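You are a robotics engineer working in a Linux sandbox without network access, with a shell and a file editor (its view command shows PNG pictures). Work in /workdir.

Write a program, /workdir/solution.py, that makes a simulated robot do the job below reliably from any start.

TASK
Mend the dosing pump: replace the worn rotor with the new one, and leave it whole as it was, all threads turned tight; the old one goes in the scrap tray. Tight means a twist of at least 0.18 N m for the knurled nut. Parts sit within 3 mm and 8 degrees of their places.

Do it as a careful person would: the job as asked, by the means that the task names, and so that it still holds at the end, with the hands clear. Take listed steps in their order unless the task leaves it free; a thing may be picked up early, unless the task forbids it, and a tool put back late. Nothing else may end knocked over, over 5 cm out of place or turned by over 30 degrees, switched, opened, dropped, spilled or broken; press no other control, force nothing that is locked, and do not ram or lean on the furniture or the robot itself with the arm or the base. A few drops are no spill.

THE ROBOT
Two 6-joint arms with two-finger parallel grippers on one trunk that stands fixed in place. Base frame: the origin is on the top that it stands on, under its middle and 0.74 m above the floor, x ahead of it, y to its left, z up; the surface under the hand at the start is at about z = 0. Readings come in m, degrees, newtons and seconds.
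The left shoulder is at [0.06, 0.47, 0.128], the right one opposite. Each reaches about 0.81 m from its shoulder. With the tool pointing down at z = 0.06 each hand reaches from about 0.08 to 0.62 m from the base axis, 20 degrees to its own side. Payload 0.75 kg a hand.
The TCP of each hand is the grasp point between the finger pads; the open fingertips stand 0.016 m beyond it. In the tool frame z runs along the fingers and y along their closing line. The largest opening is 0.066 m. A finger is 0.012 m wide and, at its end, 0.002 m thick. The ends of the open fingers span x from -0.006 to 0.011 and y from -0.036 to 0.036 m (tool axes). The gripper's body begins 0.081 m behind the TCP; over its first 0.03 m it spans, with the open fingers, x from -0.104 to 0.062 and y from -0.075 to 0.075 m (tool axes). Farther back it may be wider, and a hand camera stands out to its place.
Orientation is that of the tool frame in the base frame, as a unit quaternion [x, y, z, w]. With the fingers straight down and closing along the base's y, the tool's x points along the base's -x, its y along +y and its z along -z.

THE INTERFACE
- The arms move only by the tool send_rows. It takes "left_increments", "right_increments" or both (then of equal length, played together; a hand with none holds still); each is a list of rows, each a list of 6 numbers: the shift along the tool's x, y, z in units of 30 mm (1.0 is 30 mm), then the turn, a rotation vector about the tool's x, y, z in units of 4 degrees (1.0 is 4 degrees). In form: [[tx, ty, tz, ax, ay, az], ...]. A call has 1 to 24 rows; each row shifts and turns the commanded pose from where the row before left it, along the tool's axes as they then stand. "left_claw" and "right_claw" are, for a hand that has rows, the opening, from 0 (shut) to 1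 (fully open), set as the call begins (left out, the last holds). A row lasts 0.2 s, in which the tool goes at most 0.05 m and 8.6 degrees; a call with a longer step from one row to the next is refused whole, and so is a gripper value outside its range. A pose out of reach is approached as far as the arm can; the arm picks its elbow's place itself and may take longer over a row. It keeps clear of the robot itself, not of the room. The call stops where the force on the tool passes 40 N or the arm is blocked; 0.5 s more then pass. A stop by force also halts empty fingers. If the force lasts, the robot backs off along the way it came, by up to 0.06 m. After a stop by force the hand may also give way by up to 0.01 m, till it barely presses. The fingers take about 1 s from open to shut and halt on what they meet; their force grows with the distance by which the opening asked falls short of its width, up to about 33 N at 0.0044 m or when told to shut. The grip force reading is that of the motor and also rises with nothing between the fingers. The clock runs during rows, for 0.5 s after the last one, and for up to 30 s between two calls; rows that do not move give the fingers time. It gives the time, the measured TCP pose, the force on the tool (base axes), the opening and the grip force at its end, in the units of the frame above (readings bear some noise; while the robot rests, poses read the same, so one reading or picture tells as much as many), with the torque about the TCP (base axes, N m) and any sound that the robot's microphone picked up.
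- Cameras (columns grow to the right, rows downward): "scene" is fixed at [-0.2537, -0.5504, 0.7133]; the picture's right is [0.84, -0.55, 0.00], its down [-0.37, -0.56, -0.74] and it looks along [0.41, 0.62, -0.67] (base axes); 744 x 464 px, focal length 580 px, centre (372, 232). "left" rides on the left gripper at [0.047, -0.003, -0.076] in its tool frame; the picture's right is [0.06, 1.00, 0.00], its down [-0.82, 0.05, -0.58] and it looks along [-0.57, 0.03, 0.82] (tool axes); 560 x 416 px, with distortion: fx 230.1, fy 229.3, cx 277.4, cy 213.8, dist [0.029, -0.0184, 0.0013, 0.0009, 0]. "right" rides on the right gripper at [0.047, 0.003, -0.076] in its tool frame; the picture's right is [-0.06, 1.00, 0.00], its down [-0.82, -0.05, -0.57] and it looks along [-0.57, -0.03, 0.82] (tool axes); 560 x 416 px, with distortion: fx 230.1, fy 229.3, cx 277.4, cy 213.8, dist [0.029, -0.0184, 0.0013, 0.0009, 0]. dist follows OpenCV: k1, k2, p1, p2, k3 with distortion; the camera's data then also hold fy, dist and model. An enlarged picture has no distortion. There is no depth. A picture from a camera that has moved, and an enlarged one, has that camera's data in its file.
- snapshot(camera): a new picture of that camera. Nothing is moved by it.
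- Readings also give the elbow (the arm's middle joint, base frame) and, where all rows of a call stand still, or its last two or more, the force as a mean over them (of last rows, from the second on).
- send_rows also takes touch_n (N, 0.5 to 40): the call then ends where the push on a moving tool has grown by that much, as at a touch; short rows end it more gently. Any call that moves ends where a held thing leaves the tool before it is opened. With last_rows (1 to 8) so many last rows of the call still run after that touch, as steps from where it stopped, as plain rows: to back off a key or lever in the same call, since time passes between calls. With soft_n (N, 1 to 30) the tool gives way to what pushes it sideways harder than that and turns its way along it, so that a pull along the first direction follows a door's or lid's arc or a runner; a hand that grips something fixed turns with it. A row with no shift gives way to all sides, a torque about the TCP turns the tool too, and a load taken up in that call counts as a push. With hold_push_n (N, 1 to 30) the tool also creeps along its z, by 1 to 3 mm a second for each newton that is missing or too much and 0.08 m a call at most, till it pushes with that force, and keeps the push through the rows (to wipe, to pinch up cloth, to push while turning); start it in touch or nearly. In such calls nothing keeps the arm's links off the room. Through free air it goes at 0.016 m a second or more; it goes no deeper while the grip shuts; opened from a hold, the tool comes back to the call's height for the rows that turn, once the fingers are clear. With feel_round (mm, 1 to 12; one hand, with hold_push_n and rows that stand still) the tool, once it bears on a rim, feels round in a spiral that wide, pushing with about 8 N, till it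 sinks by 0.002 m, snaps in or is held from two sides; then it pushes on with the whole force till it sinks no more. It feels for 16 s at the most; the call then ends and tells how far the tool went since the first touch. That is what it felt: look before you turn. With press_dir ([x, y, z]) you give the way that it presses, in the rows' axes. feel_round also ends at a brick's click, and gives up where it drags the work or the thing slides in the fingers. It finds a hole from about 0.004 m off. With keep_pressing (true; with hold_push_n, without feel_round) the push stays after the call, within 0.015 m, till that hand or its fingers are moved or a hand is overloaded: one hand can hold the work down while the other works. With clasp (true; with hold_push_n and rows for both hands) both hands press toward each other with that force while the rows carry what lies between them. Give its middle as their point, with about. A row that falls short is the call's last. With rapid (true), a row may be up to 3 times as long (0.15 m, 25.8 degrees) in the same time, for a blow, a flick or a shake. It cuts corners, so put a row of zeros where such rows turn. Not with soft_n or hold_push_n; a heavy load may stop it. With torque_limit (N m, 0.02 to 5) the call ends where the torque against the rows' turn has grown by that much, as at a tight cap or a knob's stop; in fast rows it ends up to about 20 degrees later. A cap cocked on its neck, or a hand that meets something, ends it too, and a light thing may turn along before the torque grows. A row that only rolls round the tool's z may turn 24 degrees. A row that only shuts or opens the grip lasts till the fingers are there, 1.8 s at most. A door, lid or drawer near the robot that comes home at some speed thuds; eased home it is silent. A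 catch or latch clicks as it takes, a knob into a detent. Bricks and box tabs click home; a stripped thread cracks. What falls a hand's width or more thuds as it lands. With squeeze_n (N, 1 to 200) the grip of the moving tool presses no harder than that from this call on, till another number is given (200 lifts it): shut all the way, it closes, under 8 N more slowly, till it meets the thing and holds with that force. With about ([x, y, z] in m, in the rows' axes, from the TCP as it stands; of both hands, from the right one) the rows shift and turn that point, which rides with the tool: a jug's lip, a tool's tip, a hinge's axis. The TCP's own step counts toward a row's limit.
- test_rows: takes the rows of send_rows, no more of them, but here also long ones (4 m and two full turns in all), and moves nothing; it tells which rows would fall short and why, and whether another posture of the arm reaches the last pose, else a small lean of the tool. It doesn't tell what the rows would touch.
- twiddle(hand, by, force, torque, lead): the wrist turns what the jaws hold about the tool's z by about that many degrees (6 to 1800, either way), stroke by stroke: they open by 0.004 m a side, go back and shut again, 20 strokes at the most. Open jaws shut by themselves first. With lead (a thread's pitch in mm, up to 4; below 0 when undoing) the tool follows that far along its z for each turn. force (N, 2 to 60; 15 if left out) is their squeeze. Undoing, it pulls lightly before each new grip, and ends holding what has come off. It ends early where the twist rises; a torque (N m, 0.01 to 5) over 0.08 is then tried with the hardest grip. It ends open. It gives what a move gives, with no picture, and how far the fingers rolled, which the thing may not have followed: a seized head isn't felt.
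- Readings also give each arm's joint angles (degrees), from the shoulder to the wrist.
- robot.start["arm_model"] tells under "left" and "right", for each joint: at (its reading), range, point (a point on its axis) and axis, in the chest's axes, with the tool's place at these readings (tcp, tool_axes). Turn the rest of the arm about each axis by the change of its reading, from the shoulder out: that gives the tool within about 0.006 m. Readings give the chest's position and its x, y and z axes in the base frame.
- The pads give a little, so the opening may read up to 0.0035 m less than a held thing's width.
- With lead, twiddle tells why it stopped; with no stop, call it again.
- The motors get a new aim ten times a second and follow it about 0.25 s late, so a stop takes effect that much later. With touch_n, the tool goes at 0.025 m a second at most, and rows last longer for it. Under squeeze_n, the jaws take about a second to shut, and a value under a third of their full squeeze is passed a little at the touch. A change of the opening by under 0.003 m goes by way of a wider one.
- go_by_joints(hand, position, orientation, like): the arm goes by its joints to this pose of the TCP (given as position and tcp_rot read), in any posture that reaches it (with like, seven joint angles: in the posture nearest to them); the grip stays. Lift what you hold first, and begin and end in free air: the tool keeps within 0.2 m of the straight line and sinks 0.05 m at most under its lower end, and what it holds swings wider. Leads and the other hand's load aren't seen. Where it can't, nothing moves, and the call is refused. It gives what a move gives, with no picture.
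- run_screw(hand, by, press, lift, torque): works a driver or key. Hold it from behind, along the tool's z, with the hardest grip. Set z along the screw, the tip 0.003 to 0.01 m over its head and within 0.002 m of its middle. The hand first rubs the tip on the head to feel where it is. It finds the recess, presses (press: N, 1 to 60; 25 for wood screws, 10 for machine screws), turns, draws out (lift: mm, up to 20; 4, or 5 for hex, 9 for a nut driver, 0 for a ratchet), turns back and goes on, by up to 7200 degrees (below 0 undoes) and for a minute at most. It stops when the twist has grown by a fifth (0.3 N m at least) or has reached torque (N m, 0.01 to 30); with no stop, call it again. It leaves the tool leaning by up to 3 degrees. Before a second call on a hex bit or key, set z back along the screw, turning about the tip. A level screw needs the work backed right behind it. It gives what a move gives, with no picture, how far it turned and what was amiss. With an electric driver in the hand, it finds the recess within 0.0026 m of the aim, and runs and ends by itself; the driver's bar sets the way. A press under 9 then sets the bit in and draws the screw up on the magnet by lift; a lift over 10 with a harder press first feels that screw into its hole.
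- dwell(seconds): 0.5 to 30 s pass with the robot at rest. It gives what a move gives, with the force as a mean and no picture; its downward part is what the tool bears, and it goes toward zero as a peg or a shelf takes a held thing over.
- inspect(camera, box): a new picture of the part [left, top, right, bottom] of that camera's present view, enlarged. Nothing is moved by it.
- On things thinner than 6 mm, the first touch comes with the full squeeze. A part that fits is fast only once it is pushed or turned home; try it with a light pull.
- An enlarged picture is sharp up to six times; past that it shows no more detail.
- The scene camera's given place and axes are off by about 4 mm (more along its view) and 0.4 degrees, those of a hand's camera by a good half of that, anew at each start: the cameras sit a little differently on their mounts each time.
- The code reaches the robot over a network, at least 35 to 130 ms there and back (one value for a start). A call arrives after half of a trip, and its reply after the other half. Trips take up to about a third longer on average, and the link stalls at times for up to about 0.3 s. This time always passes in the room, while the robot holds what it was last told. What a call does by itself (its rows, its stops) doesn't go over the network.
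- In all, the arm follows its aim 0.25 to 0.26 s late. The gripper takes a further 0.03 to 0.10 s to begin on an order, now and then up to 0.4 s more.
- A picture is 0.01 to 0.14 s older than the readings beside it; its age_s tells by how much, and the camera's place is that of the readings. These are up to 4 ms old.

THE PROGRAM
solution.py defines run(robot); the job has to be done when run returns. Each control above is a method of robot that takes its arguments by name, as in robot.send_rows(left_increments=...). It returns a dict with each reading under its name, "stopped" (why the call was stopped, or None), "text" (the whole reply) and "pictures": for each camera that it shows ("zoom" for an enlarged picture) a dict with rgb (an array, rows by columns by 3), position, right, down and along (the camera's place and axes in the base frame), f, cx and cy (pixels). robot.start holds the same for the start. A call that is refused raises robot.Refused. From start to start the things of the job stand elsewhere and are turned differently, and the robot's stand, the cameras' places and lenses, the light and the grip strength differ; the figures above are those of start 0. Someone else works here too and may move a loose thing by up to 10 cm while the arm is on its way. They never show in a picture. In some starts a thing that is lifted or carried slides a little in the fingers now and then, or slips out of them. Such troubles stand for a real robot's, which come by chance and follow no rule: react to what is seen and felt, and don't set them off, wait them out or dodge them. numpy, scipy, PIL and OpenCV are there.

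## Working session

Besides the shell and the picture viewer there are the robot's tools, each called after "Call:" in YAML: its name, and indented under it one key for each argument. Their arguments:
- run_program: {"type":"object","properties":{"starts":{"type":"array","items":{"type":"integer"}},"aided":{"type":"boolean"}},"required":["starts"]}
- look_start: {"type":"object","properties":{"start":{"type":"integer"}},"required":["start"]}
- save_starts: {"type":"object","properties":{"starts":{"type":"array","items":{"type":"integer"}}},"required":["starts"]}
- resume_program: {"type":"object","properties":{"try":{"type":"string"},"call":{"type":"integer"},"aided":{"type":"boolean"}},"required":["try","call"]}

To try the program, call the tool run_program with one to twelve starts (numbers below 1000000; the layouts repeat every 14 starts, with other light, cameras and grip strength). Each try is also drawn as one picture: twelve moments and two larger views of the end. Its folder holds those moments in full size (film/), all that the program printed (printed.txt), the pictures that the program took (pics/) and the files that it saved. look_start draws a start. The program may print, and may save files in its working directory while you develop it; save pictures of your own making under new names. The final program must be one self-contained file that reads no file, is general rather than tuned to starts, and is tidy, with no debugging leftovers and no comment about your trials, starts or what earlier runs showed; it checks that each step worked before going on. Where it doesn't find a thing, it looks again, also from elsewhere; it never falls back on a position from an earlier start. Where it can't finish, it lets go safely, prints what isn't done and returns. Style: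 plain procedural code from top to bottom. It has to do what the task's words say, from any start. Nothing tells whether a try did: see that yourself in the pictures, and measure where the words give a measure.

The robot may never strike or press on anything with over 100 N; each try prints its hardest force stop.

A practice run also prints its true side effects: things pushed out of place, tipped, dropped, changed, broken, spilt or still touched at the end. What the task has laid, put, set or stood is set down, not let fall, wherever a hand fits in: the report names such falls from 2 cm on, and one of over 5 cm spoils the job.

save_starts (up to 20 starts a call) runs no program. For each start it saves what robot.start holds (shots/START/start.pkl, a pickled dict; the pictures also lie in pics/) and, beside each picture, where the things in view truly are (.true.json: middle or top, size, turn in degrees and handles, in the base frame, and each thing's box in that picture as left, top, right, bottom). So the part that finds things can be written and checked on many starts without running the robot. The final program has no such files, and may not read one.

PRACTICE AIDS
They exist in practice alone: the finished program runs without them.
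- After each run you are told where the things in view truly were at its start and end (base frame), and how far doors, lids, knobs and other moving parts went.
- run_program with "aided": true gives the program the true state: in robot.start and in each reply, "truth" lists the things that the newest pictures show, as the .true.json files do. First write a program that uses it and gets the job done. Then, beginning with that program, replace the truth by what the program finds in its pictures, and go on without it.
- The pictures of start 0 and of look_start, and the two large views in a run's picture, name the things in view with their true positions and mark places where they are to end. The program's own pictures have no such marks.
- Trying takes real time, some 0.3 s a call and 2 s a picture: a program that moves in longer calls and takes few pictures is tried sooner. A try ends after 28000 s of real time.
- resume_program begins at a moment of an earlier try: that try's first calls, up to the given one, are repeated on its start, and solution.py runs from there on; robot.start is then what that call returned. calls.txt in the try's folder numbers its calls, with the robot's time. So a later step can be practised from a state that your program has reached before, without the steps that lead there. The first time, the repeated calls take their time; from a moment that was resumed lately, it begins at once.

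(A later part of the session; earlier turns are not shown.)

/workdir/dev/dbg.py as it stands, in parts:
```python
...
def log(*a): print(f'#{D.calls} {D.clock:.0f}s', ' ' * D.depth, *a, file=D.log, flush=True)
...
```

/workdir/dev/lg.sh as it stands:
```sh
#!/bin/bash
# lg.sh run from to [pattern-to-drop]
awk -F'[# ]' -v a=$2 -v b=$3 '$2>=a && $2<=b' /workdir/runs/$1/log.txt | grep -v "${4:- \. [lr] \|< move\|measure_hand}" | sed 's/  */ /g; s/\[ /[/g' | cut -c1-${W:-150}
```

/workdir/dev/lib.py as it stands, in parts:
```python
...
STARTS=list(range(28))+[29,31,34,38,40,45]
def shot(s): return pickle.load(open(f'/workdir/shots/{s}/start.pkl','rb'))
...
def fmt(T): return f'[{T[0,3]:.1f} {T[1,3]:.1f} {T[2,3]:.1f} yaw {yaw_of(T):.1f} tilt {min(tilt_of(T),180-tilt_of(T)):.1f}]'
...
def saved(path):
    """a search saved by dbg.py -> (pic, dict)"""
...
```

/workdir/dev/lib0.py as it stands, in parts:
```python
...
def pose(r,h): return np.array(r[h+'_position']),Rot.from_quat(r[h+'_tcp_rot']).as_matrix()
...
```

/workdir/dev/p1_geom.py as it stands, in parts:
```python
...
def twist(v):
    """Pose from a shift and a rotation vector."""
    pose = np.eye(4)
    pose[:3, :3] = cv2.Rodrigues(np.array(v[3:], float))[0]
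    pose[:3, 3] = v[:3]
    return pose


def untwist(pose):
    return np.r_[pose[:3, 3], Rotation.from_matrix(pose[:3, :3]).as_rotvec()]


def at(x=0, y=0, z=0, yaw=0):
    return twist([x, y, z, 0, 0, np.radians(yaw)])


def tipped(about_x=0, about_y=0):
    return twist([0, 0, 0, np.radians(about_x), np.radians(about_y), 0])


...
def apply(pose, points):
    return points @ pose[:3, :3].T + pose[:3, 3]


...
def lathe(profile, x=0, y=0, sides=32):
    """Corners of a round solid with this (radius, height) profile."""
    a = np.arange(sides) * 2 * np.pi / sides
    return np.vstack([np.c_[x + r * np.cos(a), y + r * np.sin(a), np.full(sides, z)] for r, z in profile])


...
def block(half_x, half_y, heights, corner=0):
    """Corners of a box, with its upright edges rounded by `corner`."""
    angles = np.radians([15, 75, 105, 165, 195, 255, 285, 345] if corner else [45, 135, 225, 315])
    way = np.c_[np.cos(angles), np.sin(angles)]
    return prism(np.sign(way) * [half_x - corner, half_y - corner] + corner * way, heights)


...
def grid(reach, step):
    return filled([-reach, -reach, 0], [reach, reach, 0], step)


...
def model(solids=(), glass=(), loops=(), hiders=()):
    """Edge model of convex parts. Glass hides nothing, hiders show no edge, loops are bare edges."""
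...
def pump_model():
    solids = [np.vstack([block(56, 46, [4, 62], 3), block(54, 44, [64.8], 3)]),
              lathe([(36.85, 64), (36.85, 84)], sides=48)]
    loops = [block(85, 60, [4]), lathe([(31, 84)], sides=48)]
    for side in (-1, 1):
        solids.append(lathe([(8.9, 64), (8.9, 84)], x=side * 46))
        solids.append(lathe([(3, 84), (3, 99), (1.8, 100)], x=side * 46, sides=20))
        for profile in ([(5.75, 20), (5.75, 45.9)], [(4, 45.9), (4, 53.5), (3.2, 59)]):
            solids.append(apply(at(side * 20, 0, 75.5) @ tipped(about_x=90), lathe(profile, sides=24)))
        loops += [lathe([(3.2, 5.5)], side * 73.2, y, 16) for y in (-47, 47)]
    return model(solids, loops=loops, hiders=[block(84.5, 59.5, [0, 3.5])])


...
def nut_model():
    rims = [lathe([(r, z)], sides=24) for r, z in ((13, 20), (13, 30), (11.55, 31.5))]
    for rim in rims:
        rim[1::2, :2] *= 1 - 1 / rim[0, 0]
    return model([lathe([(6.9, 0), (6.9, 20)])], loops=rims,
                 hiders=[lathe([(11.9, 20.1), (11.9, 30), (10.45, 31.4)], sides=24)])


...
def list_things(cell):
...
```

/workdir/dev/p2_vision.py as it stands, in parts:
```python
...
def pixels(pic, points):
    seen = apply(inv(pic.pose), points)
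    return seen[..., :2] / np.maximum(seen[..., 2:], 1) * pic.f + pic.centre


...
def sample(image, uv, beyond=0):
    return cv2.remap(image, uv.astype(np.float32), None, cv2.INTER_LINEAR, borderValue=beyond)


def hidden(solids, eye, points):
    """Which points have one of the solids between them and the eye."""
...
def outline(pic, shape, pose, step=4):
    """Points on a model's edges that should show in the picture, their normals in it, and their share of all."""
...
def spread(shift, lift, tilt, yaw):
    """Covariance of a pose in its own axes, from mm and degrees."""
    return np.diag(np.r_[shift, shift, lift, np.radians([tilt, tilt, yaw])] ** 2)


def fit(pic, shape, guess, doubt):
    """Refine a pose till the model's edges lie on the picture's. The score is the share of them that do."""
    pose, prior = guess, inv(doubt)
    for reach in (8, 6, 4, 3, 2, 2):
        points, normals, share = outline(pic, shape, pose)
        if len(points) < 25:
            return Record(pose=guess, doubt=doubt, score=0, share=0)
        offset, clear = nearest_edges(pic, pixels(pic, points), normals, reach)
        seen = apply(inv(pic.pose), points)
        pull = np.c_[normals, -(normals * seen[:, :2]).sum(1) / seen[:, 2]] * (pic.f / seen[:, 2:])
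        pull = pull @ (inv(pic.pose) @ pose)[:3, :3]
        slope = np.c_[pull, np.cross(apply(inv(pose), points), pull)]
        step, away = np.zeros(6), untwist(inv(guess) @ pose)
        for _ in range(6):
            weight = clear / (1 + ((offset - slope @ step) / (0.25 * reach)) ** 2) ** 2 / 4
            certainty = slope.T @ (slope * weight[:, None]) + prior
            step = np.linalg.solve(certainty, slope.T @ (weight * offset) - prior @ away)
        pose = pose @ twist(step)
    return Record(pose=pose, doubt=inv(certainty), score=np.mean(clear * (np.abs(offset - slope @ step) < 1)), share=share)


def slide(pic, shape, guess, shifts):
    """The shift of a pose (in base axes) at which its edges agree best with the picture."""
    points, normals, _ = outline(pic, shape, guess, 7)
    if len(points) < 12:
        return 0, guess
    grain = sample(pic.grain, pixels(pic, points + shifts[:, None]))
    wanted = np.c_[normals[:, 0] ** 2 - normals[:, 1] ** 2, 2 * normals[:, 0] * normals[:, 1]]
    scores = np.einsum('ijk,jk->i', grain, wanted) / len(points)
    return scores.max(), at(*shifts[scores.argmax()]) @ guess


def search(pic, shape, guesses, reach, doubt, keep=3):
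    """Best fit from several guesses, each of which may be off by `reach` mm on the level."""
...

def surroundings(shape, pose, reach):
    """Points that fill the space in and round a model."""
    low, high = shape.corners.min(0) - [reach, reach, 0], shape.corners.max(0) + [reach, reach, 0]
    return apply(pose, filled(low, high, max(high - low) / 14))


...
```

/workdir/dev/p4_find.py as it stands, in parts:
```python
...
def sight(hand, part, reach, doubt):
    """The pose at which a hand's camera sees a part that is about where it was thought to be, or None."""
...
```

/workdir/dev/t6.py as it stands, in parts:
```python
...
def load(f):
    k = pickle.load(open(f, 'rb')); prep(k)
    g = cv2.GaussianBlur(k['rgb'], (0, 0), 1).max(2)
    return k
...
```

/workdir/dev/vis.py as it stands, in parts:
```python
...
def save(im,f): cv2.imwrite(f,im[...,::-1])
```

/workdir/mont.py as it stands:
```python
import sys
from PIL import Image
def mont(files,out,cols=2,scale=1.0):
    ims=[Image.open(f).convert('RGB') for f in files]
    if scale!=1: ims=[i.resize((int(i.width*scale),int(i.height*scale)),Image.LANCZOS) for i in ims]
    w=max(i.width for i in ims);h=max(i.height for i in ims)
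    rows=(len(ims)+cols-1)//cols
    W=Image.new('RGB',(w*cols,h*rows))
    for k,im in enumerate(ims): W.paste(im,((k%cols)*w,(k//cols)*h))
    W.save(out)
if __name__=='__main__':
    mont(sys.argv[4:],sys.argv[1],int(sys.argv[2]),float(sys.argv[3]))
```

View /tmp/m.png

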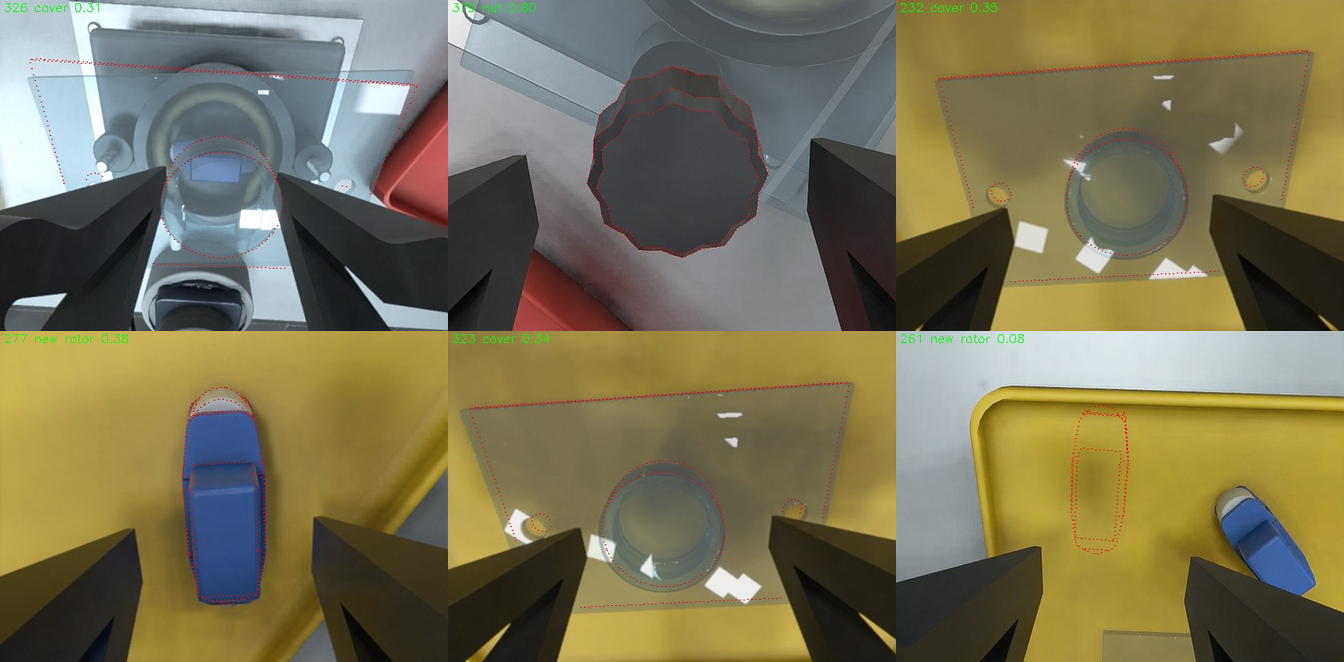

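```bash
cd /workdir; W=150 dev/lg.sh 025_start12 0 137 "TRUTH\|measure_hand\|calibrate\| \. [lr] \|< move" | awk '/see /{ if ($5+0>0.27) print; next} {print}' | cut -c1-135 | head -70; for s in 2 10; do grep "< stroke" runs/025_start$s/log.txt | tail -32 | awk '{printf "%s:%s/%s/%s ",$1,$5,$8,$10} END{print ""}'; done
```

```text
#0 0s STEP 0 survey real 4
#3 11s see foot 0.57/1.00 [5.8 13.9 -0.0 y-0.0 t0.0] moved [5.8 13.9 -0. ] [-0. -0. -0.] 
#3 11s > find leaflet
#8 11s > travel left [110.0 90.0 300.0 y-0.0 t0.0]
#13 30s see leaflet 0.31/0.80 [259.2 -58.8 -4.2 y-23.7 t1.3] moved [-8.8 -10.5 -4.2] [-1.2 0.2 5.7] off[420.9 -136.5 -4.7] -113
#14 30s see leaflet 0.29/0.97 [273.4 56.7 0.3 y-5.1 t0.5] moved [8.5 28.6 0.3] [-0.5 -0.1 5. ] off[433.4 -22.1 -0.2] -94
#20 30s see leaflet 0.30/0.66 [141.4 203.0 0.1 y-0.9 t0.1] moved [39.3 -28.5 0.1] [0.1 0.1 2.9] off[301.6 122.7 -0.4] -90
#21 30s > travel right [110.0 -90.0 300.0 y-0.0 t0.0]
#21 30s > travel left [252.6 699.8 300.0 y50.0 t0.0]
#29 64s see leaflet 0.33/0.94 [257.9 -71.9 3.7 y2.8 t4.8] moved [-29.5 52.3 3.7] [4.6 -1.5 6.5] off[414.4 -162.4 2.7] -86
#30 64s see leaflet 0.30/0.66 [161.2 -128.7 -0.9 y-87.1 t1.4] moved [2.5 -2.9 -0.9] [-1.4 -0.2 0. ] off[324.4 -208. -1.5] -176
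#36 64s > travel left [110.0 270.0 300.0 y-0.0 t0.0]
#36 64s > travel right [279.8 -470.0 300.0 y-0.0 t0.0]
#42 92s see leaflet 0.30/0.75 [300.0 123.5 1.1 y22.9 t0.5] moved [-31.6 -29.8 1.1] [-0.4 -0.1 3.7] off[459.4 44.4 0.5] -66
#50 92s see leaflet 0.30/0.80 [129.9 34.0 0.5 y177.9 t0.1] moved [-13.4 8.7 0.5] [-0. 0.1 -5. ] off[289.6 -46.1 -0. ] 89
#50 92s > travel right [110.0 -270.0 300.0 y-0.0 t0.0]
#50 92s > travel left [252.6 699.8 300.0 y50.0 t0.0]
#59 123s see leaflet 0.36/0.77 [527.3 -303.1 10.1 y70.4 t5.6] moved [-32. 22. 10.1] [-5.5 0.8 2.9] 
#65 123s > travel left [245.0 180.0 300.0 y-45.0 t0.0]
#65 123s > travel right [279.8 -470.0 300.0 y-0.0 t0.0]
#73 150s see leaflet 0.42/0.11 [87.4 112.8 -1.3 y29.5 t0.8] moved [-20.3 -31.6 -1.3] [0.1 -0.8 3.8] 
#79 150s > travel right [245.0 -180.0 300.0 y45.0 t0.0]
#79 150s > travel left [252.6 699.8 300.0 y50.0 t0.0]
#86 178s see leaflet 0.40/0.54 [257.4 -110.3 -2.5 y-89.0 t2.3] moved [9.9 -26. -2.5] [0.2 2.3 4.6] 
#93 178s > travel left [110.0 0.0 300.0 y-0.0 t0.0]
#93 178s > travel right [279.8 -470.0 300.0 y-0.0 t0.0]
#107 207s < find False None
#107 207s > find pump
#112 207s > travel left [110.0 90.0 300.0 y-0.0 t0.0]
#123 237s see pump 0.47/1.00 [116.5 37.0 -2.0 y90.1 t0.6] moved [-4. 3.6 -2. ] [0.6 0.2 2.6] off[-3. -1.8 -2. ] -1
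#123 237s < find True [116.5 37.0 0.0 y90.1 t0.0]
#123 237s > find spares tray
#125 237s < find True [125.6 -239.5 0.0 y69.6 t0.0]
#125 237s > find scrap tray
#127 237s < find True [119.5 227.3 0.0 y-0.7 t0.0]
#127 237s > find new rotor
#131 292s > travel left [110.0 37.0 215.0 y-0.0 t0.0]
#133 294s see fingers 0.99/0.87 [109.0 36.6 215.4 y-0.0 t0.4] moved [-0.6 -1.1 1.2] [0. 0. -0.1] 
#133 294s < measure_mount True [47.5 -1.7 -77.3]
#134 294s see pump 0.60/0.84 [129.9 41.0 3.8 y90.5 t2.1] moved [-1.1 -7.7 2.8] [2.8 4.5 6.5] off[8.1 1.4 3.7] -0
#134 294s > travel left [110.0 90.0 300.0 y-0.0 t0.0]
#137 316s < find True [116.2 -253.2 4.0 y135.8 t0.0]
#137 316s STEP 1 set_aside nut real 985
#137 316s > unscrew nut
#137 316s > go_to_nut nut -1
#451:26/88.32/0.04 #452:26/88.24/0.01 #453:26/88.17/0.01 #454:26/88.10/0.09 #455:26/88.03/0.08 #456:26/88.00/0.04 #460:9/88.00/0.01 #461:26/88.00/-0.01 #462:25/88.00/0.20 #463:7/88.00/0.30 #464:7/88.00/0.37 #508:279/93.22/0.04 #515:278/92.45/0.01 #518:278/91.68/0.04 #521:278/90.91/0.06 #527:279/90.13/0.03 #532:279/89.36/0.04 #535:237/88.70/-0.03 #539:9/88.68/0.06 #540:26/88.60/0.04 #541:26/88.53/0.07 #542:26/88.46/0.07 #543:26/88.39/0.04 #544:26/88.32/-0.01 #545:26/88.24/0.04 #546:26/88.17/0.08 #547:26/88.10/0.03 #548:26/88.03/0.00 #549:26/88.00/0.08 #556:9/88.00/0.20 #557:7/88.00/0.29 #558:7/88.00/0.41 
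#435:26/88.53/-0.03 #436:26/88.46/0.03 #437:26/88.39/0.06 #438:26/88.31/0.03 #439:26/88.24/0.04 #440:26/88.17/0.11 #441:26/88.10/0.01 #442:26/88.03/0.04 #443:26/88.00/0.14 #448:8/88.00/0.25 #449:7/88.00/0.41 #498:281/93.22/0.05 #501:278/92.45/0.05 #504:278/91.67/0.00 #509:279/90.90/0.04 #513:279/90.12/0.00 #516:278/89.35/0.00 #520:234/88.70/0.05 #523:9/88.68/-0.01 #524:26/88.60/0.02 #525:26/88.53/0.03 #526:26/88.46/0.07 #527:26/88.39/0.04 #528:26/88.31/0.03 #529:26/88.24/0.02 #530:26/88.17/0.03 #531:26/88.10/0.05 #532:26/88.03/0.05 #533:26/88.00/0.02 #536:9/88.00/0.00 #537:26/88.00/0.08 #538:24/88.00/0.38 
```

```bash
cd /workdir/dev; python3 - <<'E'
from lib import *
for s in STARTS:
    d=shot(s); print(s,(np.array(d['left_position'][:2])*1000).round(),(np.array(d['right_position'][:2])*1000).round(),end=' | ')
E
cd ..; python3 mont.py /tmp/m.png 3 0.7 shots/12/pics/000_scene.png shots/26/pics/000_scene.png shots/3/pics/000_scene.png shots/10/pics/000_scene.png shots/24/pics/000_scene.png runs/025_start12/film/11*.png
```

```text
0 [336. 107.] [ 324. -140.] | 1 [358. 423.] [ 396. -471.] | 2 [324. 141.] [ 335. -110.] | 3 [307. 176.] [348. -60.] | 4 [341.  86.] [ 304. -180.] | 5 [277.  80.] [ 310. -167.] | 6 [396. 470.] [ 395. -470.] | 7 [351. 228.] [ 338. -101.] | 8 [336. 106.] [ 322. -142.] | 9 [309. 171.] [ 318. -153.] | 10 [308. 174.] [345. -71.] | 11 [341. 242.] [273. -93.] | 12 [279. 218.] [345. -75.] | 13 [306. 178.] [ 264. -116.] | 14 [331. 123.] [ 310. -168.] | 15 [325. 361.] [ 396. -471.] | 16 [302. 185.] [273. -93.] | 17 [292. 201.] [278. -79.] | 18 [276.  85.] [ 312. -165.] | 19 [337. 104.] [ 312. -164.] | 20 [395. 470.] [ 395. -470.] | 21 [304. 181.] [344. -81.] | 22 [275.  88.] [ 336. -108.] | 23 [322. 145.] [274. -90.] | 24 [360. 272.] [286. -34.] | 25 [322.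 145.] [340. -96.] | 26 [281. 214.] [347. -66.] | 27 [313. 163.] [ 268. -106.] | 29 [266. 324.] [ 396. -471.] | 31 [352. 226.] [344. -80.] | 34 [396. 470.] [ 395. -470.] | 38 [338. 245.] [348. -58.] | 40 [296. 192.] [350. -50.] | 45 [354. 222.] [ 335. -110.] | 
```

View /tmp/m.png

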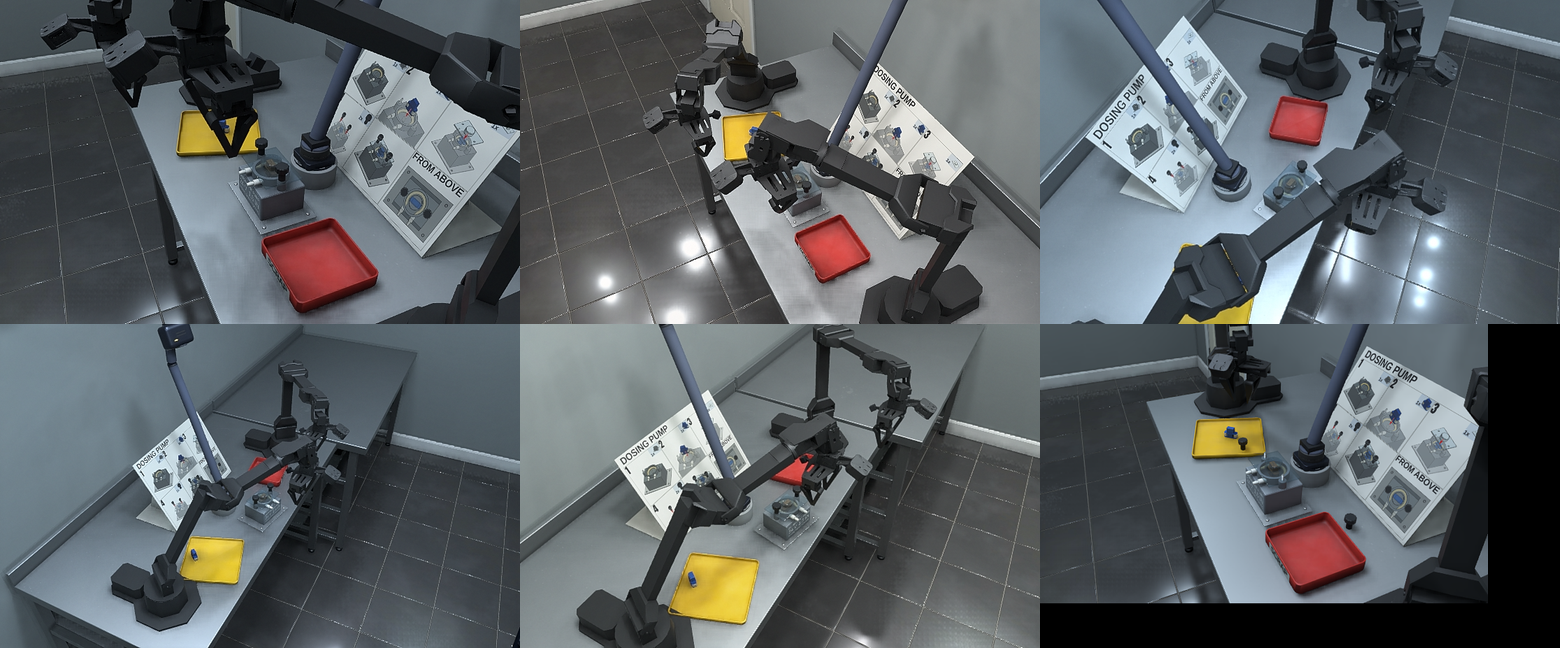

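```bash
cd /workdir; python3 - <<'E'
import re,glob,numpy as np
n=0
for f in sorted(glob.glob('runs/02[345]_start*/log.txt')):
    last=None
    for l in open(f):
        if '> take ' in l: last=None; name=' '.join(l.split()[4:7]); n+=1
        m=re.search(r'check_grasp grasp \[(.*)\]',l)
        if m:
            v=np.array(m.group(1).split(),float)
            d=v-(last if last is not None else 0)
            if (last is not None and (np.abs(d[:3]).max()>1.3 or np.abs(d[3:5]).max()>2.5 or ('nut' not in name and abs(d[5])>2))) or (last is None and (np.abs(d[:3]).max()>2.5 or np.abs(d[3:5]).max()>2.5)): print(f[5:16],l.split()[0],name[:18],'first' if last is None else '',d.round(1))
            last=v
print(n)
E
cd dev; cat > an6.py <<'E'
from lib import *
from PIL import Image
for f in sorted(glob.glob('/workdir/runs/025_start8/o/0[34]*.pkl')):
    d=pickle.load(open(f,'rb'))
    if d['call']>346 and d['name']=='nut' and norm(d['found']['pose'][:2,3]-[261,-166])<25: print(f[-12:],fmt(d['pose']),round(d['f']),round(d['found']['score'],2),end='; ')
E
python3 an6.py
```

```text
023_start0/ #202 right nut [0.0 first [ 0.3  0.2 -3.2  1.8  1.9  4.1]
024_start1/ #159 left nut [0.0 first [1.3 0.1 3.4 0.1 0.4 0.1]
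024_start3/ #173 right nut [0.0 first [ 0.5 -0.1  2.8 -0.5  0.4  2.3]
024_start3/ #226 left worn rotor first [-0.  -0.1 -2.6 -0.4 -1.3 -0.8]
024_start6/ #185 right nut [0.0 first [-0.6 -0.1 -3.1 -0.3  0.3  1.8]
024_start6/ #278 left new rotor  [ 0.5 -0.3 -2.3 -0.8  0.5  0. ]
025_start1/ #83 left nut [0.0 first [ 0.5 -0.  -2.8  2.3  0.1 -0.6]
025_start10 #297 right new rotor first [ 1.3  0.3 -3.1  1.1 -0.2  0.8]
025_start10 #375 left nut [0.0 first [-0.7  0.1 -3.2 -2.2 -0.8 -0.7]
025_start12 #204 left nut [0.0 first [ 0.1 -0.1 -2.8 -0.2 -0.9  4. ]
025_start12 #308 right nut [0.0  [ 0.1  0.   2.6  0.6  0.  -0.3]
025_start13 #209 left cover [0.0 first [ 0.7 -0.2  0.2 -1.2 -3.1 -0.1]
025_start2/ #233 left cover [0.0  [-0.3  0.2  2.4  1.  -0.7  3.8]
025_start2/ #333 left cover [0.0  [-0.3  0.   1.   0.4  0.3 -3.1]
025_start3/ #85 left nut [0.0 first [-0.4 -0.  -2.9 -0.3  0.   3.6]
025_start3/ #175 right nut [0.0 first [ 2.7 -0.1  0.8 -0.6  0.1 -7.5]
025_start3/ #422 right nut [0.0 first [ 0.2  0.1 -3.1  0.5 -0.7  0.2]
025_start4/ #178 left nut [0.0 first [ 0.3  0.1 -2.1  2.7 -0.4  2.2]
025_start7/ #106 right nut [0.0 first [ 3.   0.1 -1.5  0.5  0.4 -1.4]
025_start7/ #194 left nut [0.0 first [-0.2 -0.  -2.9 -0.5  0.2  5.7]
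025_start8/ #196 left nut [0.0 first [-1.5 -0.   2.6 -0.3 -0.4  2.1]
106
0347_083.pkl [-169.9 -406.3 864.4 yaw 148.5 tilt 35.6] 2601 0.37; 0350_084.pkl [213.9 -45.2 275.0 yaw -93.4 tilt 34.8] 1151 0.21; 0352_085.pkl [-169.9 -406.3 864.4 yaw 148.5 tilt 35.6] 2601 0.36; 0356_086.pkl [212.2 -100.4 274.4 yaw -93.5 tilt 35.0] 1152 0.26; 0358_087.pkl [-169.9 -406.3 864.4 yaw 148.5 tilt 35.6] 2601 0.35; 0364_088.pkl [215.5 8.2 264.6 yaw -87.9 tilt 35.1] 1115 0.22; 0366_089.pkl [-169.9 -406.3 864.4 yaw 148.5 tilt 35.6] 2601 0.31; 0372_090.pkl [212.6 -156.3 274.9 yaw -93.3 tilt 35.1] 1154 0.31; 0374_091.pkl [-169.9 -406.3 864.4 yaw 148.5 tilt 35.6] 2601 0.32; 0380_094.pkl [268.7 19.0 278.6 yaw -138.5 tilt 35.1] 1146 0.28; 0383_096.pkl [-169.9 -406.3 864.4 yaw 148.5 tilt 35.6] 2601 0.34; 0386_097.pkl [269.5 -162.6 275.9 yaw -48.7 tilt 35.5] 1152 0.24; 0388_098.pkl [-169.9 -406.3 864.4 yaw 148.5 tilt 35.6] 2601 0.3; 0391_099.pkl [172.0 -71.4 272.9 yaw -93.1 tilt 34.6] 1148 0.22; 0393_100.pkl [-169.9 -406.3 864.4 yaw 148.5 tilt 35.6] 2601 0.32; 0395_101.pkl [-169.9 -406.3 864.4 yaw 148.5 tilt 35.6] 2599 0.34; 0410_109.pkl [-169.9 -406.3 864.4 yaw 148.5 tilt 35.6] 2599 0.32; 0423_115.pkl [59.5 -88.0 374.6 yaw -93.1 tilt 35.1] 1145 0.34; 0436_122.pkl [63.8 272.3 375.6 yaw -86.1 tilt 35.6] 1122 0.19; 0438_123.pkl [-169.9 -406.3 864.4 yaw 148.5 tilt 35.6] 2599 0.33; 0466_139.pkl [-169.9 -406.3 864.4 yaw 148.5 tilt 35.6] 2599 0.31; 0474_143.pkl [212.0 -211.8 373.3 yaw -48.2 tilt 34.4] 1153 0.35; 0477_145.pkl [-169.9 -406.3 864.4 yaw 148.5 tilt 35.6] 2599 0.33; 
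```

```bash
cd /workdir/dev; cat > an7.py <<'E'
from lib import *
from PIL import Image
ims=[]
m=model([lathe([(6.9,0),(6.9,16)],sides=24),lathe([(6.9,16),(12.5,20),(12.5,30),(11,31.5)],sides=24)],loops=[lathe([(3.2,0)],sides=12)])
for n in ['0350_084','0372_090','0380_094','0347_083']:
    pic,d=saved(f'/workdir/runs/025_start8/o/{n}.pkl'); pic.hiders=[]
    g=at(259,-167,31.5)@tipped(180)
    f=search(pic,m,[g],10,spread(5,5,1,1))
    print(f.score,fmt(f.pose))
    c=pixels(pic,apply(f.pose,np.array([0,0,16.])))
    h=24*pic.f/norm(pic.pose[:3,3]-f.pose[:3,3]); k=200/h
    im=cv2.warpAffine((255*(pic.rgb/255)**.5).astype(np.uint8),np.array([[k,0,200-k*c[0]],[0,k,200-k*c[1]]]),(400,400),flags=cv2.INTER_CUBIC)
    for u in ((pixels(pic,outline(pic,m,f.pose,3)[0])-c)*k+200).astype(int): im[u[1]-1:u[1]+1,u[0]-1:u[0]+1]=(255,0,0)
    ims.append(im)
Image.fromarray(np.hstack(ims)).save('/tmp/m.png')
E
python3 an7.py
```

```text
0.46733516949140574 [257.4 -167.0 32.4 yaw 180.0 tilt 0.3]
0.46434327245556933 [256.4 -168.6 31.1 yaw 180.0 tilt 0.1]
0.5284530133343713 [258.0 -165.7 31.4 yaw -180.0 tilt 0.3]
0.6217873977538333 [257.6 -166.3 31.0 yaw 180.0 tilt 0.2]
```

View /tmp/m.png

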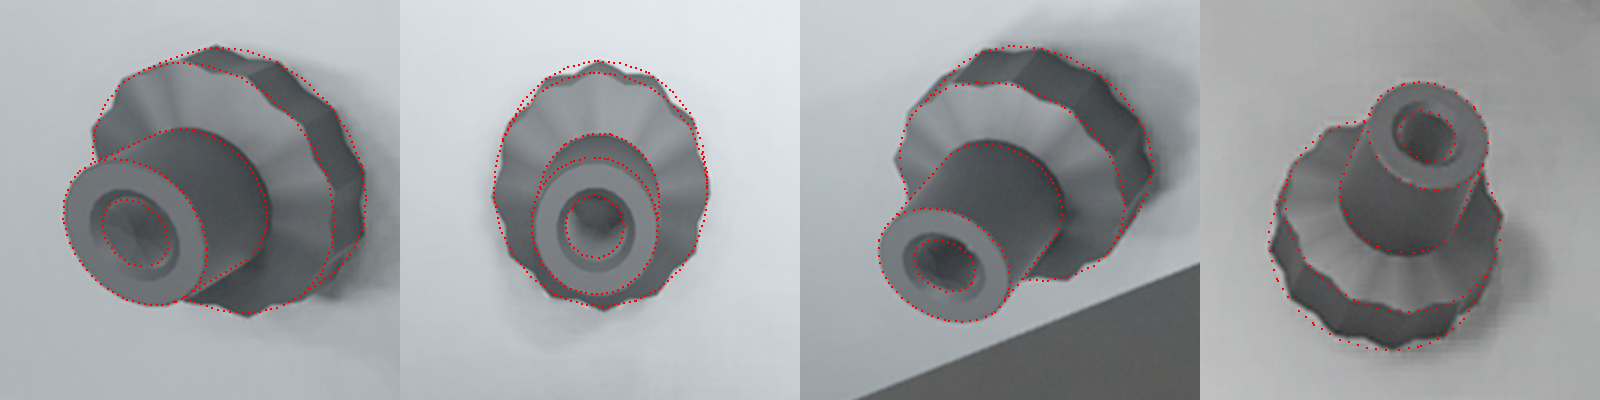

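```bash
cd /workdir/dev
python3 - <<'E'
from lib import *
import re
print(shot(0)['arm_model']['left']['range'])
for s in range(1,14):
    try: L=open(f'/workdir/runs/025_start{s}/log.txt').read().split('STEP 1')[0].split('\n')
    except: continue
    o=[]
    for l in L:
        if '> find ' in l: name=l.split()[4]; tr=0; sc=[]
        if '> travel' in l and 'name' in dir(): tr+=1
        m=re.search(r'see \D+ (0\.\d+)/(\S+).*off\[(.*?)\]',l)
        if m and norm(np.array(m.group(3).split(),float))<25: sc.append(m.group(1)+'/'+m.group(2))
        if '< find' in l: o.append(f'{name}{"*" if tr else ""} {" ".join(sc[:2])}')
    print(s,' | '.join(o))
E
```

```text
[[-175.0, 175.0], [-104.0, 70.0], [0.0, 0.0], [2.0, 178.0], [-175.0, 175.0], [-105.0, 126.0], [-175.0, 175.0]]
1 leaflet  | pump 0.52/1.00 0.12/0.92 | spares 0.67/0.84 | scrap 0.73/1.00 | new* 0.30/0.49 0.23/0.34
2 leaflet  | pump* 0.67/0.94 0.47/1.00 | spares 0.78/0.46 | scrap 0.82/0.74 | new* 0.21/1.00 0.60/0.87
3 leaflet  | pump 0.56/1.00 | spares 0.54/0.57 | scrap 0.67/1.00 | new 0.63/1.00
4 leaflet  | pump 0.39/1.00 | spares 0.73/0.73 | scrap* 0.40/0.64 0.65/0.88 | new 0.58/0.92
5 leaflet  | pump 0.45/0.98 | spares 0.68/0.83 | scrap  | new* 0.31/1.00 0.58/0.85
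7 leaflet  | pump 0.57/1.00 | spares 0.63/0.59 | scrap 0.74/1.00 | new* 0.68/0.86 0.69/1.00
8 leaflet  | pump 0.54/1.00 | spares 0.52/1.00 | scrap 0.88/1.00 | new 0.44/1.00
9 leaflet  | pump 0.35/0.98 | spares 0.65/0.78 | scrap  | new* 0.44/0.17 0.56/0.86
10 leaflet  | pump* 0.57/0.94 0.49/1.00 | spares  | scrap 0.90/0.96 | new 0.74/1.00
11 leaflet  | pump 0.59/0.94 0.24/0.93 | spares 0.66/0.76 | scrap 0.57/1.00 | new 0.73/1.00
12 leaflet*  | pump* 0.26/1.00 0.26/1.00 | spares 0.64/0.94 | scrap 0.78/1.00 | new* 0.24/1.00 0.18/1.00
13 leaflet 0.81/1.00 | pump 0.50/0.95 | spares 0.69/0.60 | scrap 0.78/0.62 | new* 0.32/0.97 0.69/0.89
```

```bash
cd /workdir/dev; mkdir -p old2; cp p[0-9]_*.py dbg.py old2/; python3 - <<'E'
import re
def sub(path,a,b):
    s=open(path).read(); assert s.count(a)==1,(path,a,s.count(a)); open(path,'w').write(s.replace(a,b))
def between(path,a,b,new):
    s=open(path).read(); i=s.index(a); j=s.index(b,i) if b else len(s); open(path,'w').write(s[:i]+new+s[j:])
g='p1_geom.py'
sub(g,"np.radians([15, 75, 105, 165, 195, 255, 285, 345] if corner else [45, 135, 225, 315])","np.radians(np.add.outer([0, 90, 180, 270], [1, 30, 60, 89] if corner else [45]).ravel())")
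sub(g,"""    solids = [np.vstack([block(56, 46, [4, 62], 3), block(54, 44, [64.8], 3)]),
              lathe([(36.85, 64), (36.85, 84)], sides=48)]
""","""    body = [block(52.15 + r, 42.15 + r, [z], r) for r, z in ((3.75, 4), (3.75, 62), (3.25, 63.9), (1.9, 65.3), (0.2, 65.8))]
    solids = [np.vstack(body), lathe([(36.85, 64), (36.85, 84)], sides=48)]
""")
sub(g,"""    return model([lathe([(6.9, 0), (6.9, 20)])], loops=rims,
                 hiders=[lathe([(11.9, 20.1), (11.9, 30), (10.45, 31.4)], sides=24)])
""","""    return model([lathe([(6.9, 0), (6.9, 16)])], loops=[*rims, lathe([(4.3, 0)], sides=16)],
                 hiders=[lathe([(6.8, 16.1), (11.9, 20.1), (11.9, 30), (10.45, 31.4)], sides=24)])
""")
v='p2_vision.py'
sub(v,'''def fit(pic, shape, guess, doubt):
    """Refine a pose till the model's edges lie on the picture's. The score is the share of them that do."""
    pose, prior = guess, inv(doubt)
''','''def fit(pic, shape, guess, doubt, start=None):
    """Refine a pose till the model's edges lie on the picture's. The score is the share of them that do."""
    pose, prior = guess if start is None else start, inv(doubt)
''')
sub(v,"return Record(pose=guess, doubt=doubt, score=0, share=0)","return Record(pose=guess, guess=guess, doubt=doubt, score=0, share=0)")
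sub(v,"""    return Record(pose=pose, doubt=inv(certainty), score=np.mean(clear * (np.abs(offset - slope @ step) < 1)), share=share)
""","""    return Record(pose=pose, guess=guess, doubt=inv(certainty), share=share,
                  score=np.mean(clear * (np.abs(offset - slope @ step) < 1)))
""")
between(v,"def slide(","def surroundings",'''def slide(pic, shape, guesses, shifts, keep):
    """Shift each guess (in base axes) to where its edges agree best with the picture, and give the best ones."""
    tries = []
    for guess in guesses:
        points, normals, _ = outline(pic, shape, guess, 7)
        if len(points) >= 12:
            wanted = np.c_[normals[:, 0] ** 2 - normals[:, 1] ** 2, 2 * normals[:, 0] * normals[:, 1]]
            scores = np.einsum('ijk,jk->i', sample(pic.grain, pixels(pic, points + shifts[:, None])), wanted) / len(points)
            tries.append((scores.max(), at(*shifts[scores.argmax()]) @ guess))
    return [pose for _, pose in sorted(tries, key=lambda t: -t[0])[:keep]]


def varied(pic, shape, pose, change):
    """A changed pose whose middle stays on the same line of sight."""
    changed = pose @ twist(change)
    was, now = (apply(p, shape.corners.mean(0)) - pic.pose[:3, 3] for p in (pose, changed))
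    return at(*was * (norm(now) / norm(was)) - now) @ changed


def merit(found):
    return found.score * min(found.share / 0.3, 1)


def search(pic, shape, guesses, reach, doubt, keep=3):
    """Best fit from several guesses, each of which may be off by `reach` mm on the level and as `doubt` tells."""
    space = surroundings(shape, guesses[0], reach)
    pic = Record(**{**vars(pic), 'hiders': [planes for planes in pic.hiders if hidden([planes], pic.pose[:3, 3], space).any()]})
    step = 2.5 * norm(guesses[0][:3, 3] - pic.pose[:3, 3]) / pic.f
    starts = [guesses[0]] + slide(pic, shape, guesses, grid(reach, max(step, reach / 35)), keep)
    best = max((fit(pic, shape, pose, doubt) for pose in starts), key=merit)
    for changes in np.random.default_rng(0).multivariate_normal(np.zeros(6), doubt, (2, 20), check_valid='ignore'):
        if 0.15 < best.score < 0.78:
            starts = slide(pic, shape, [varied(pic, shape, best.pose, c) for c in changes], grid(5 * step, 0.7 * step), 2)
            best = max([best] + [fit(pic, shape, best.guess, doubt, pose) for pose in starts], key=merit)
    return best


''')
E
cat > an8.py <<'E'
from lib import *
import sys
cell=Record(); list_things(cell); shapes={t.name:t.shape for t in cell.things}
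TRUE = {'pump': 'dosing pump', 'leaflet': 'dosing pump leaflet', 'cover': 'pump cover', 'nut': 'knurled nut'}
files=[]
for s in range(14):
    for f in sorted(glob.glob(f'/workdir/runs/025_start{s}/o/*.pkl')):
        d=pickle.load(open(f,'rb'))
        if d['name'] in('pump','nut','cover','new rotor','worn rotor') and d['reach']<=14 and d['keep']<4: files.append((d['found']['score'],d['name'],f))
sel=[]
for n in ('pump','nut','cover','new rotor','worn rotor'):
    F=sorted(f for f in files if f[1]==n); sel+=F[:14]+F[14::max(len(F)//16,1)]
out=[]
for sc,n,f in sel[int(sys.argv[1])::2]:
    pic,d=saved(f); t0=time.time(); g=d['guesses'][0]
    if n=='pump':
        tcp=apply(inv(g)@pic.pose,np.array([0,1,89.])); J=np.vstack([np.cross(tcp,np.eye(3)).T*1,np.eye(3)]); J[:3]=np.cross(tcp[None],np.eye(3)).T
        doubt=d['doubt']+J@J.T*np.radians(.7)**2+spread(.7,1,0,0)
    else: doubt=d['doubt']+spread(1,2.5,1,2)
    r=search(pic,shapes[n],d['guesses'],d['reach'],doubt,d['keep'])
    out.append((n,f[14:],sc,r.score,time.time()-t0,untwist(inv(d['found']['pose'])@r.pose)*[1,1,1,57,57,57]))
pickle.dump(out,open(f'/tmp/an8_{sys.argv[1]}.pkl','wb'))
E
export OMP_NUM_THREADS=1; time (python3 an8.py 0 & python3 an8.py 1; wait); python3 - <<'E'
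import pickle,numpy as np
R=pickle.load(open('/tmp/an8_0.pkl','rb'))+pickle.load(open('/tmp/an8_1.pkl','rb'))
for n in ('pump','nut','cover','new rotor','worn rotor'):
    F=sorted((r for r in R if r[0]==n),key=lambda r:r[2]); print(n,'t %.1f'%np.mean([r[4] for r in F]),' '.join(f'{r[2]*100:.0f}>{r[3]*100:.0f}' for r in F))
E
```

```text
pump t 4.0 33>37 35>69 39>53 40>46 40>38 40>46 42>58 42>60 43>59 43>58 43>61 43>52 44>56 45>63 45>63 49>62 51>68 53>72 53>69 55>58 56>63 56>72 57>60 58>71 59>65 60>70 61>67 62>71 65>79 68>79
nut t 1.4 4>3 61>61 62>63 62>63 62>63 63>62 63>64 63>64 64>63 64>63 64>64 65>64 65>66 66>66 66>65 68>69 70>71 72>78 73>73 74>74 75>73 76>75 77>75 78>77 78>78 80>80 80>80 81>81 84>84 87>87
cover t 0.9 31>58 34>72 35>75 42>56 43>51 45>50 45>49 46>46 47>49 48>48 50>53 50>57 52>59 52>88 54>56 55>60 58>57 60>61 60>61 62>62 63>64 65>65 67>71 68>67 71>70 73>73 77>77 82>81 86>87 89>89 97>97
new rotor t 1.3 8>9 8>8 38>63 39>57 39>56 41>64 44>55 46>62 50>79 52>54 53>58 53>59 53>70 55>57 56>68 58>63 59>62 61>61 63>64 64>69 66>66 67>66 67>67 68>69 68>67 71>71 74>77 79>58 82>84
worn rotor t 1.2 6>6 47>53 48>65 55>61 58>61 58>60 60>61 60>66 60>67 61>65 62>64 63>65 64>75 64>65 64>70 65>64 66>66 67>72 68>68 69>70 69>70 69>70 70>70 71>72
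real	2m19.295s
user	4m15.485s
sys	0m2.646s
```

```bash
cd /workdir/dev; python3 - <<'E'
import pickle,numpy as np
np.set_printoptions(precision=1,suppress=True)
R=pickle.load(open('/tmp/an8_0.pkl','rb'))+pickle.load(open('/tmp/an8_1.pkl','rb'))
for r in R:
    if (r[0]=='pump' and r[3]<.54) or r[3]<r[2]-.05 or (r[0]=='cover' and r[3]<.52): print(r[0],r[1],round(r[2],2),round(r[3],2),r[5])
E
cat > an9.py <<'E'
from lib import *
import sys
from PIL import Image
cell=Record(); list_things(cell); shapes={t.name:t.shape for t in cell.things}
R=pickle.load(open('/tmp/an8_0.pkl','rb'))+pickle.load(open('/tmp/an8_1.pkl','rb'))
ims=[]
for r in sorted((r for r in R if (r[0]=='pump' and r[3]<.47) or (r[0]=='cover' and r[3]<.485)),key=lambda r:r[3]):
    pic,d=saved('/workdir/runs/'+r[1]); pose=d['found']['pose']@twist(r[5]/[1,1,1,57,57,57])
    im=(255*(pic.rgb/255)**.7).astype(np.uint8).copy()
    for u in pixels(pic,outline(pic,shapes[r[0]],pose,5)[0]).round().astype(int): im[u[1],u[0]:u[0]+2]=(255,0,0)
    ims.append(cv2.resize(im,(560,414)))
Image.fromarray(np.vstack([np.hstack(ims[:3]),np.hstack(ims[3:6])])).save('/tmp/m.png')
E
python3 an9.py
```

```text
pump 025_start3/o/0178_048.pkl 0.33 0.37 [-0.1  0.1  0.3  0.4 -0.1  0.2]
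pump 025_start5/o/0223_086.pkl 0.39 0.53 [ 0.  -0.7 -0.1 -0.7  0.5  0.5]
pump 025_start13/o/0187_049.pkl 0.4 0.38 [-3.7  3.4  0.4  0.2 -0.3 -0.1]
cover 025_start10/o/0220_070.pkl 0.43 0.51 [-0.1 -0.   0.4  0.6  0.5  0.1]
cover 025_start10/o/0349_103.pkl 0.45 0.49 [-0.   0.1  0.  -0.1  0.1 -0.2]
cover 025_start4/o/0202_057.pkl 0.47 0.49 [ 0.4 -0.6 -1.2 -1.6 -1.3 -0.4]
new rotor 025_start3/o/0277_071.pkl 0.79 0.58 [-0.8 -0.4  1.7  0.4 -0.9  0.1]
pump 025_start11/o/0174_043.pkl 0.4 0.46 [ 0.  -1.3 -0.5 -0.7  0.   0.1]
pump 025_start4/o/0286_077.pkl 0.4 0.46 [ 4.1  1.7  1.4  0.2 -0.4  0.2]
pump 025_start3/o/0246_063.pkl 0.43 0.52 [ 0.9 -0.1 -0.7 -0.4 -0.  -0. ]
cover 025_start10/o/0345_102.pkl 0.45 0.5 [-0.1 -0.3 -2.5 -3.8 -0.1  0. ]
cover 025_start3/o/0312_083.pkl 0.46 0.46 [ 0. -0. -0.  0.  0. -0.]
cover 025_start10/o/0353_105.pkl 0.48 0.48 [-0.  0. -0. -0. -0.  0.]
```

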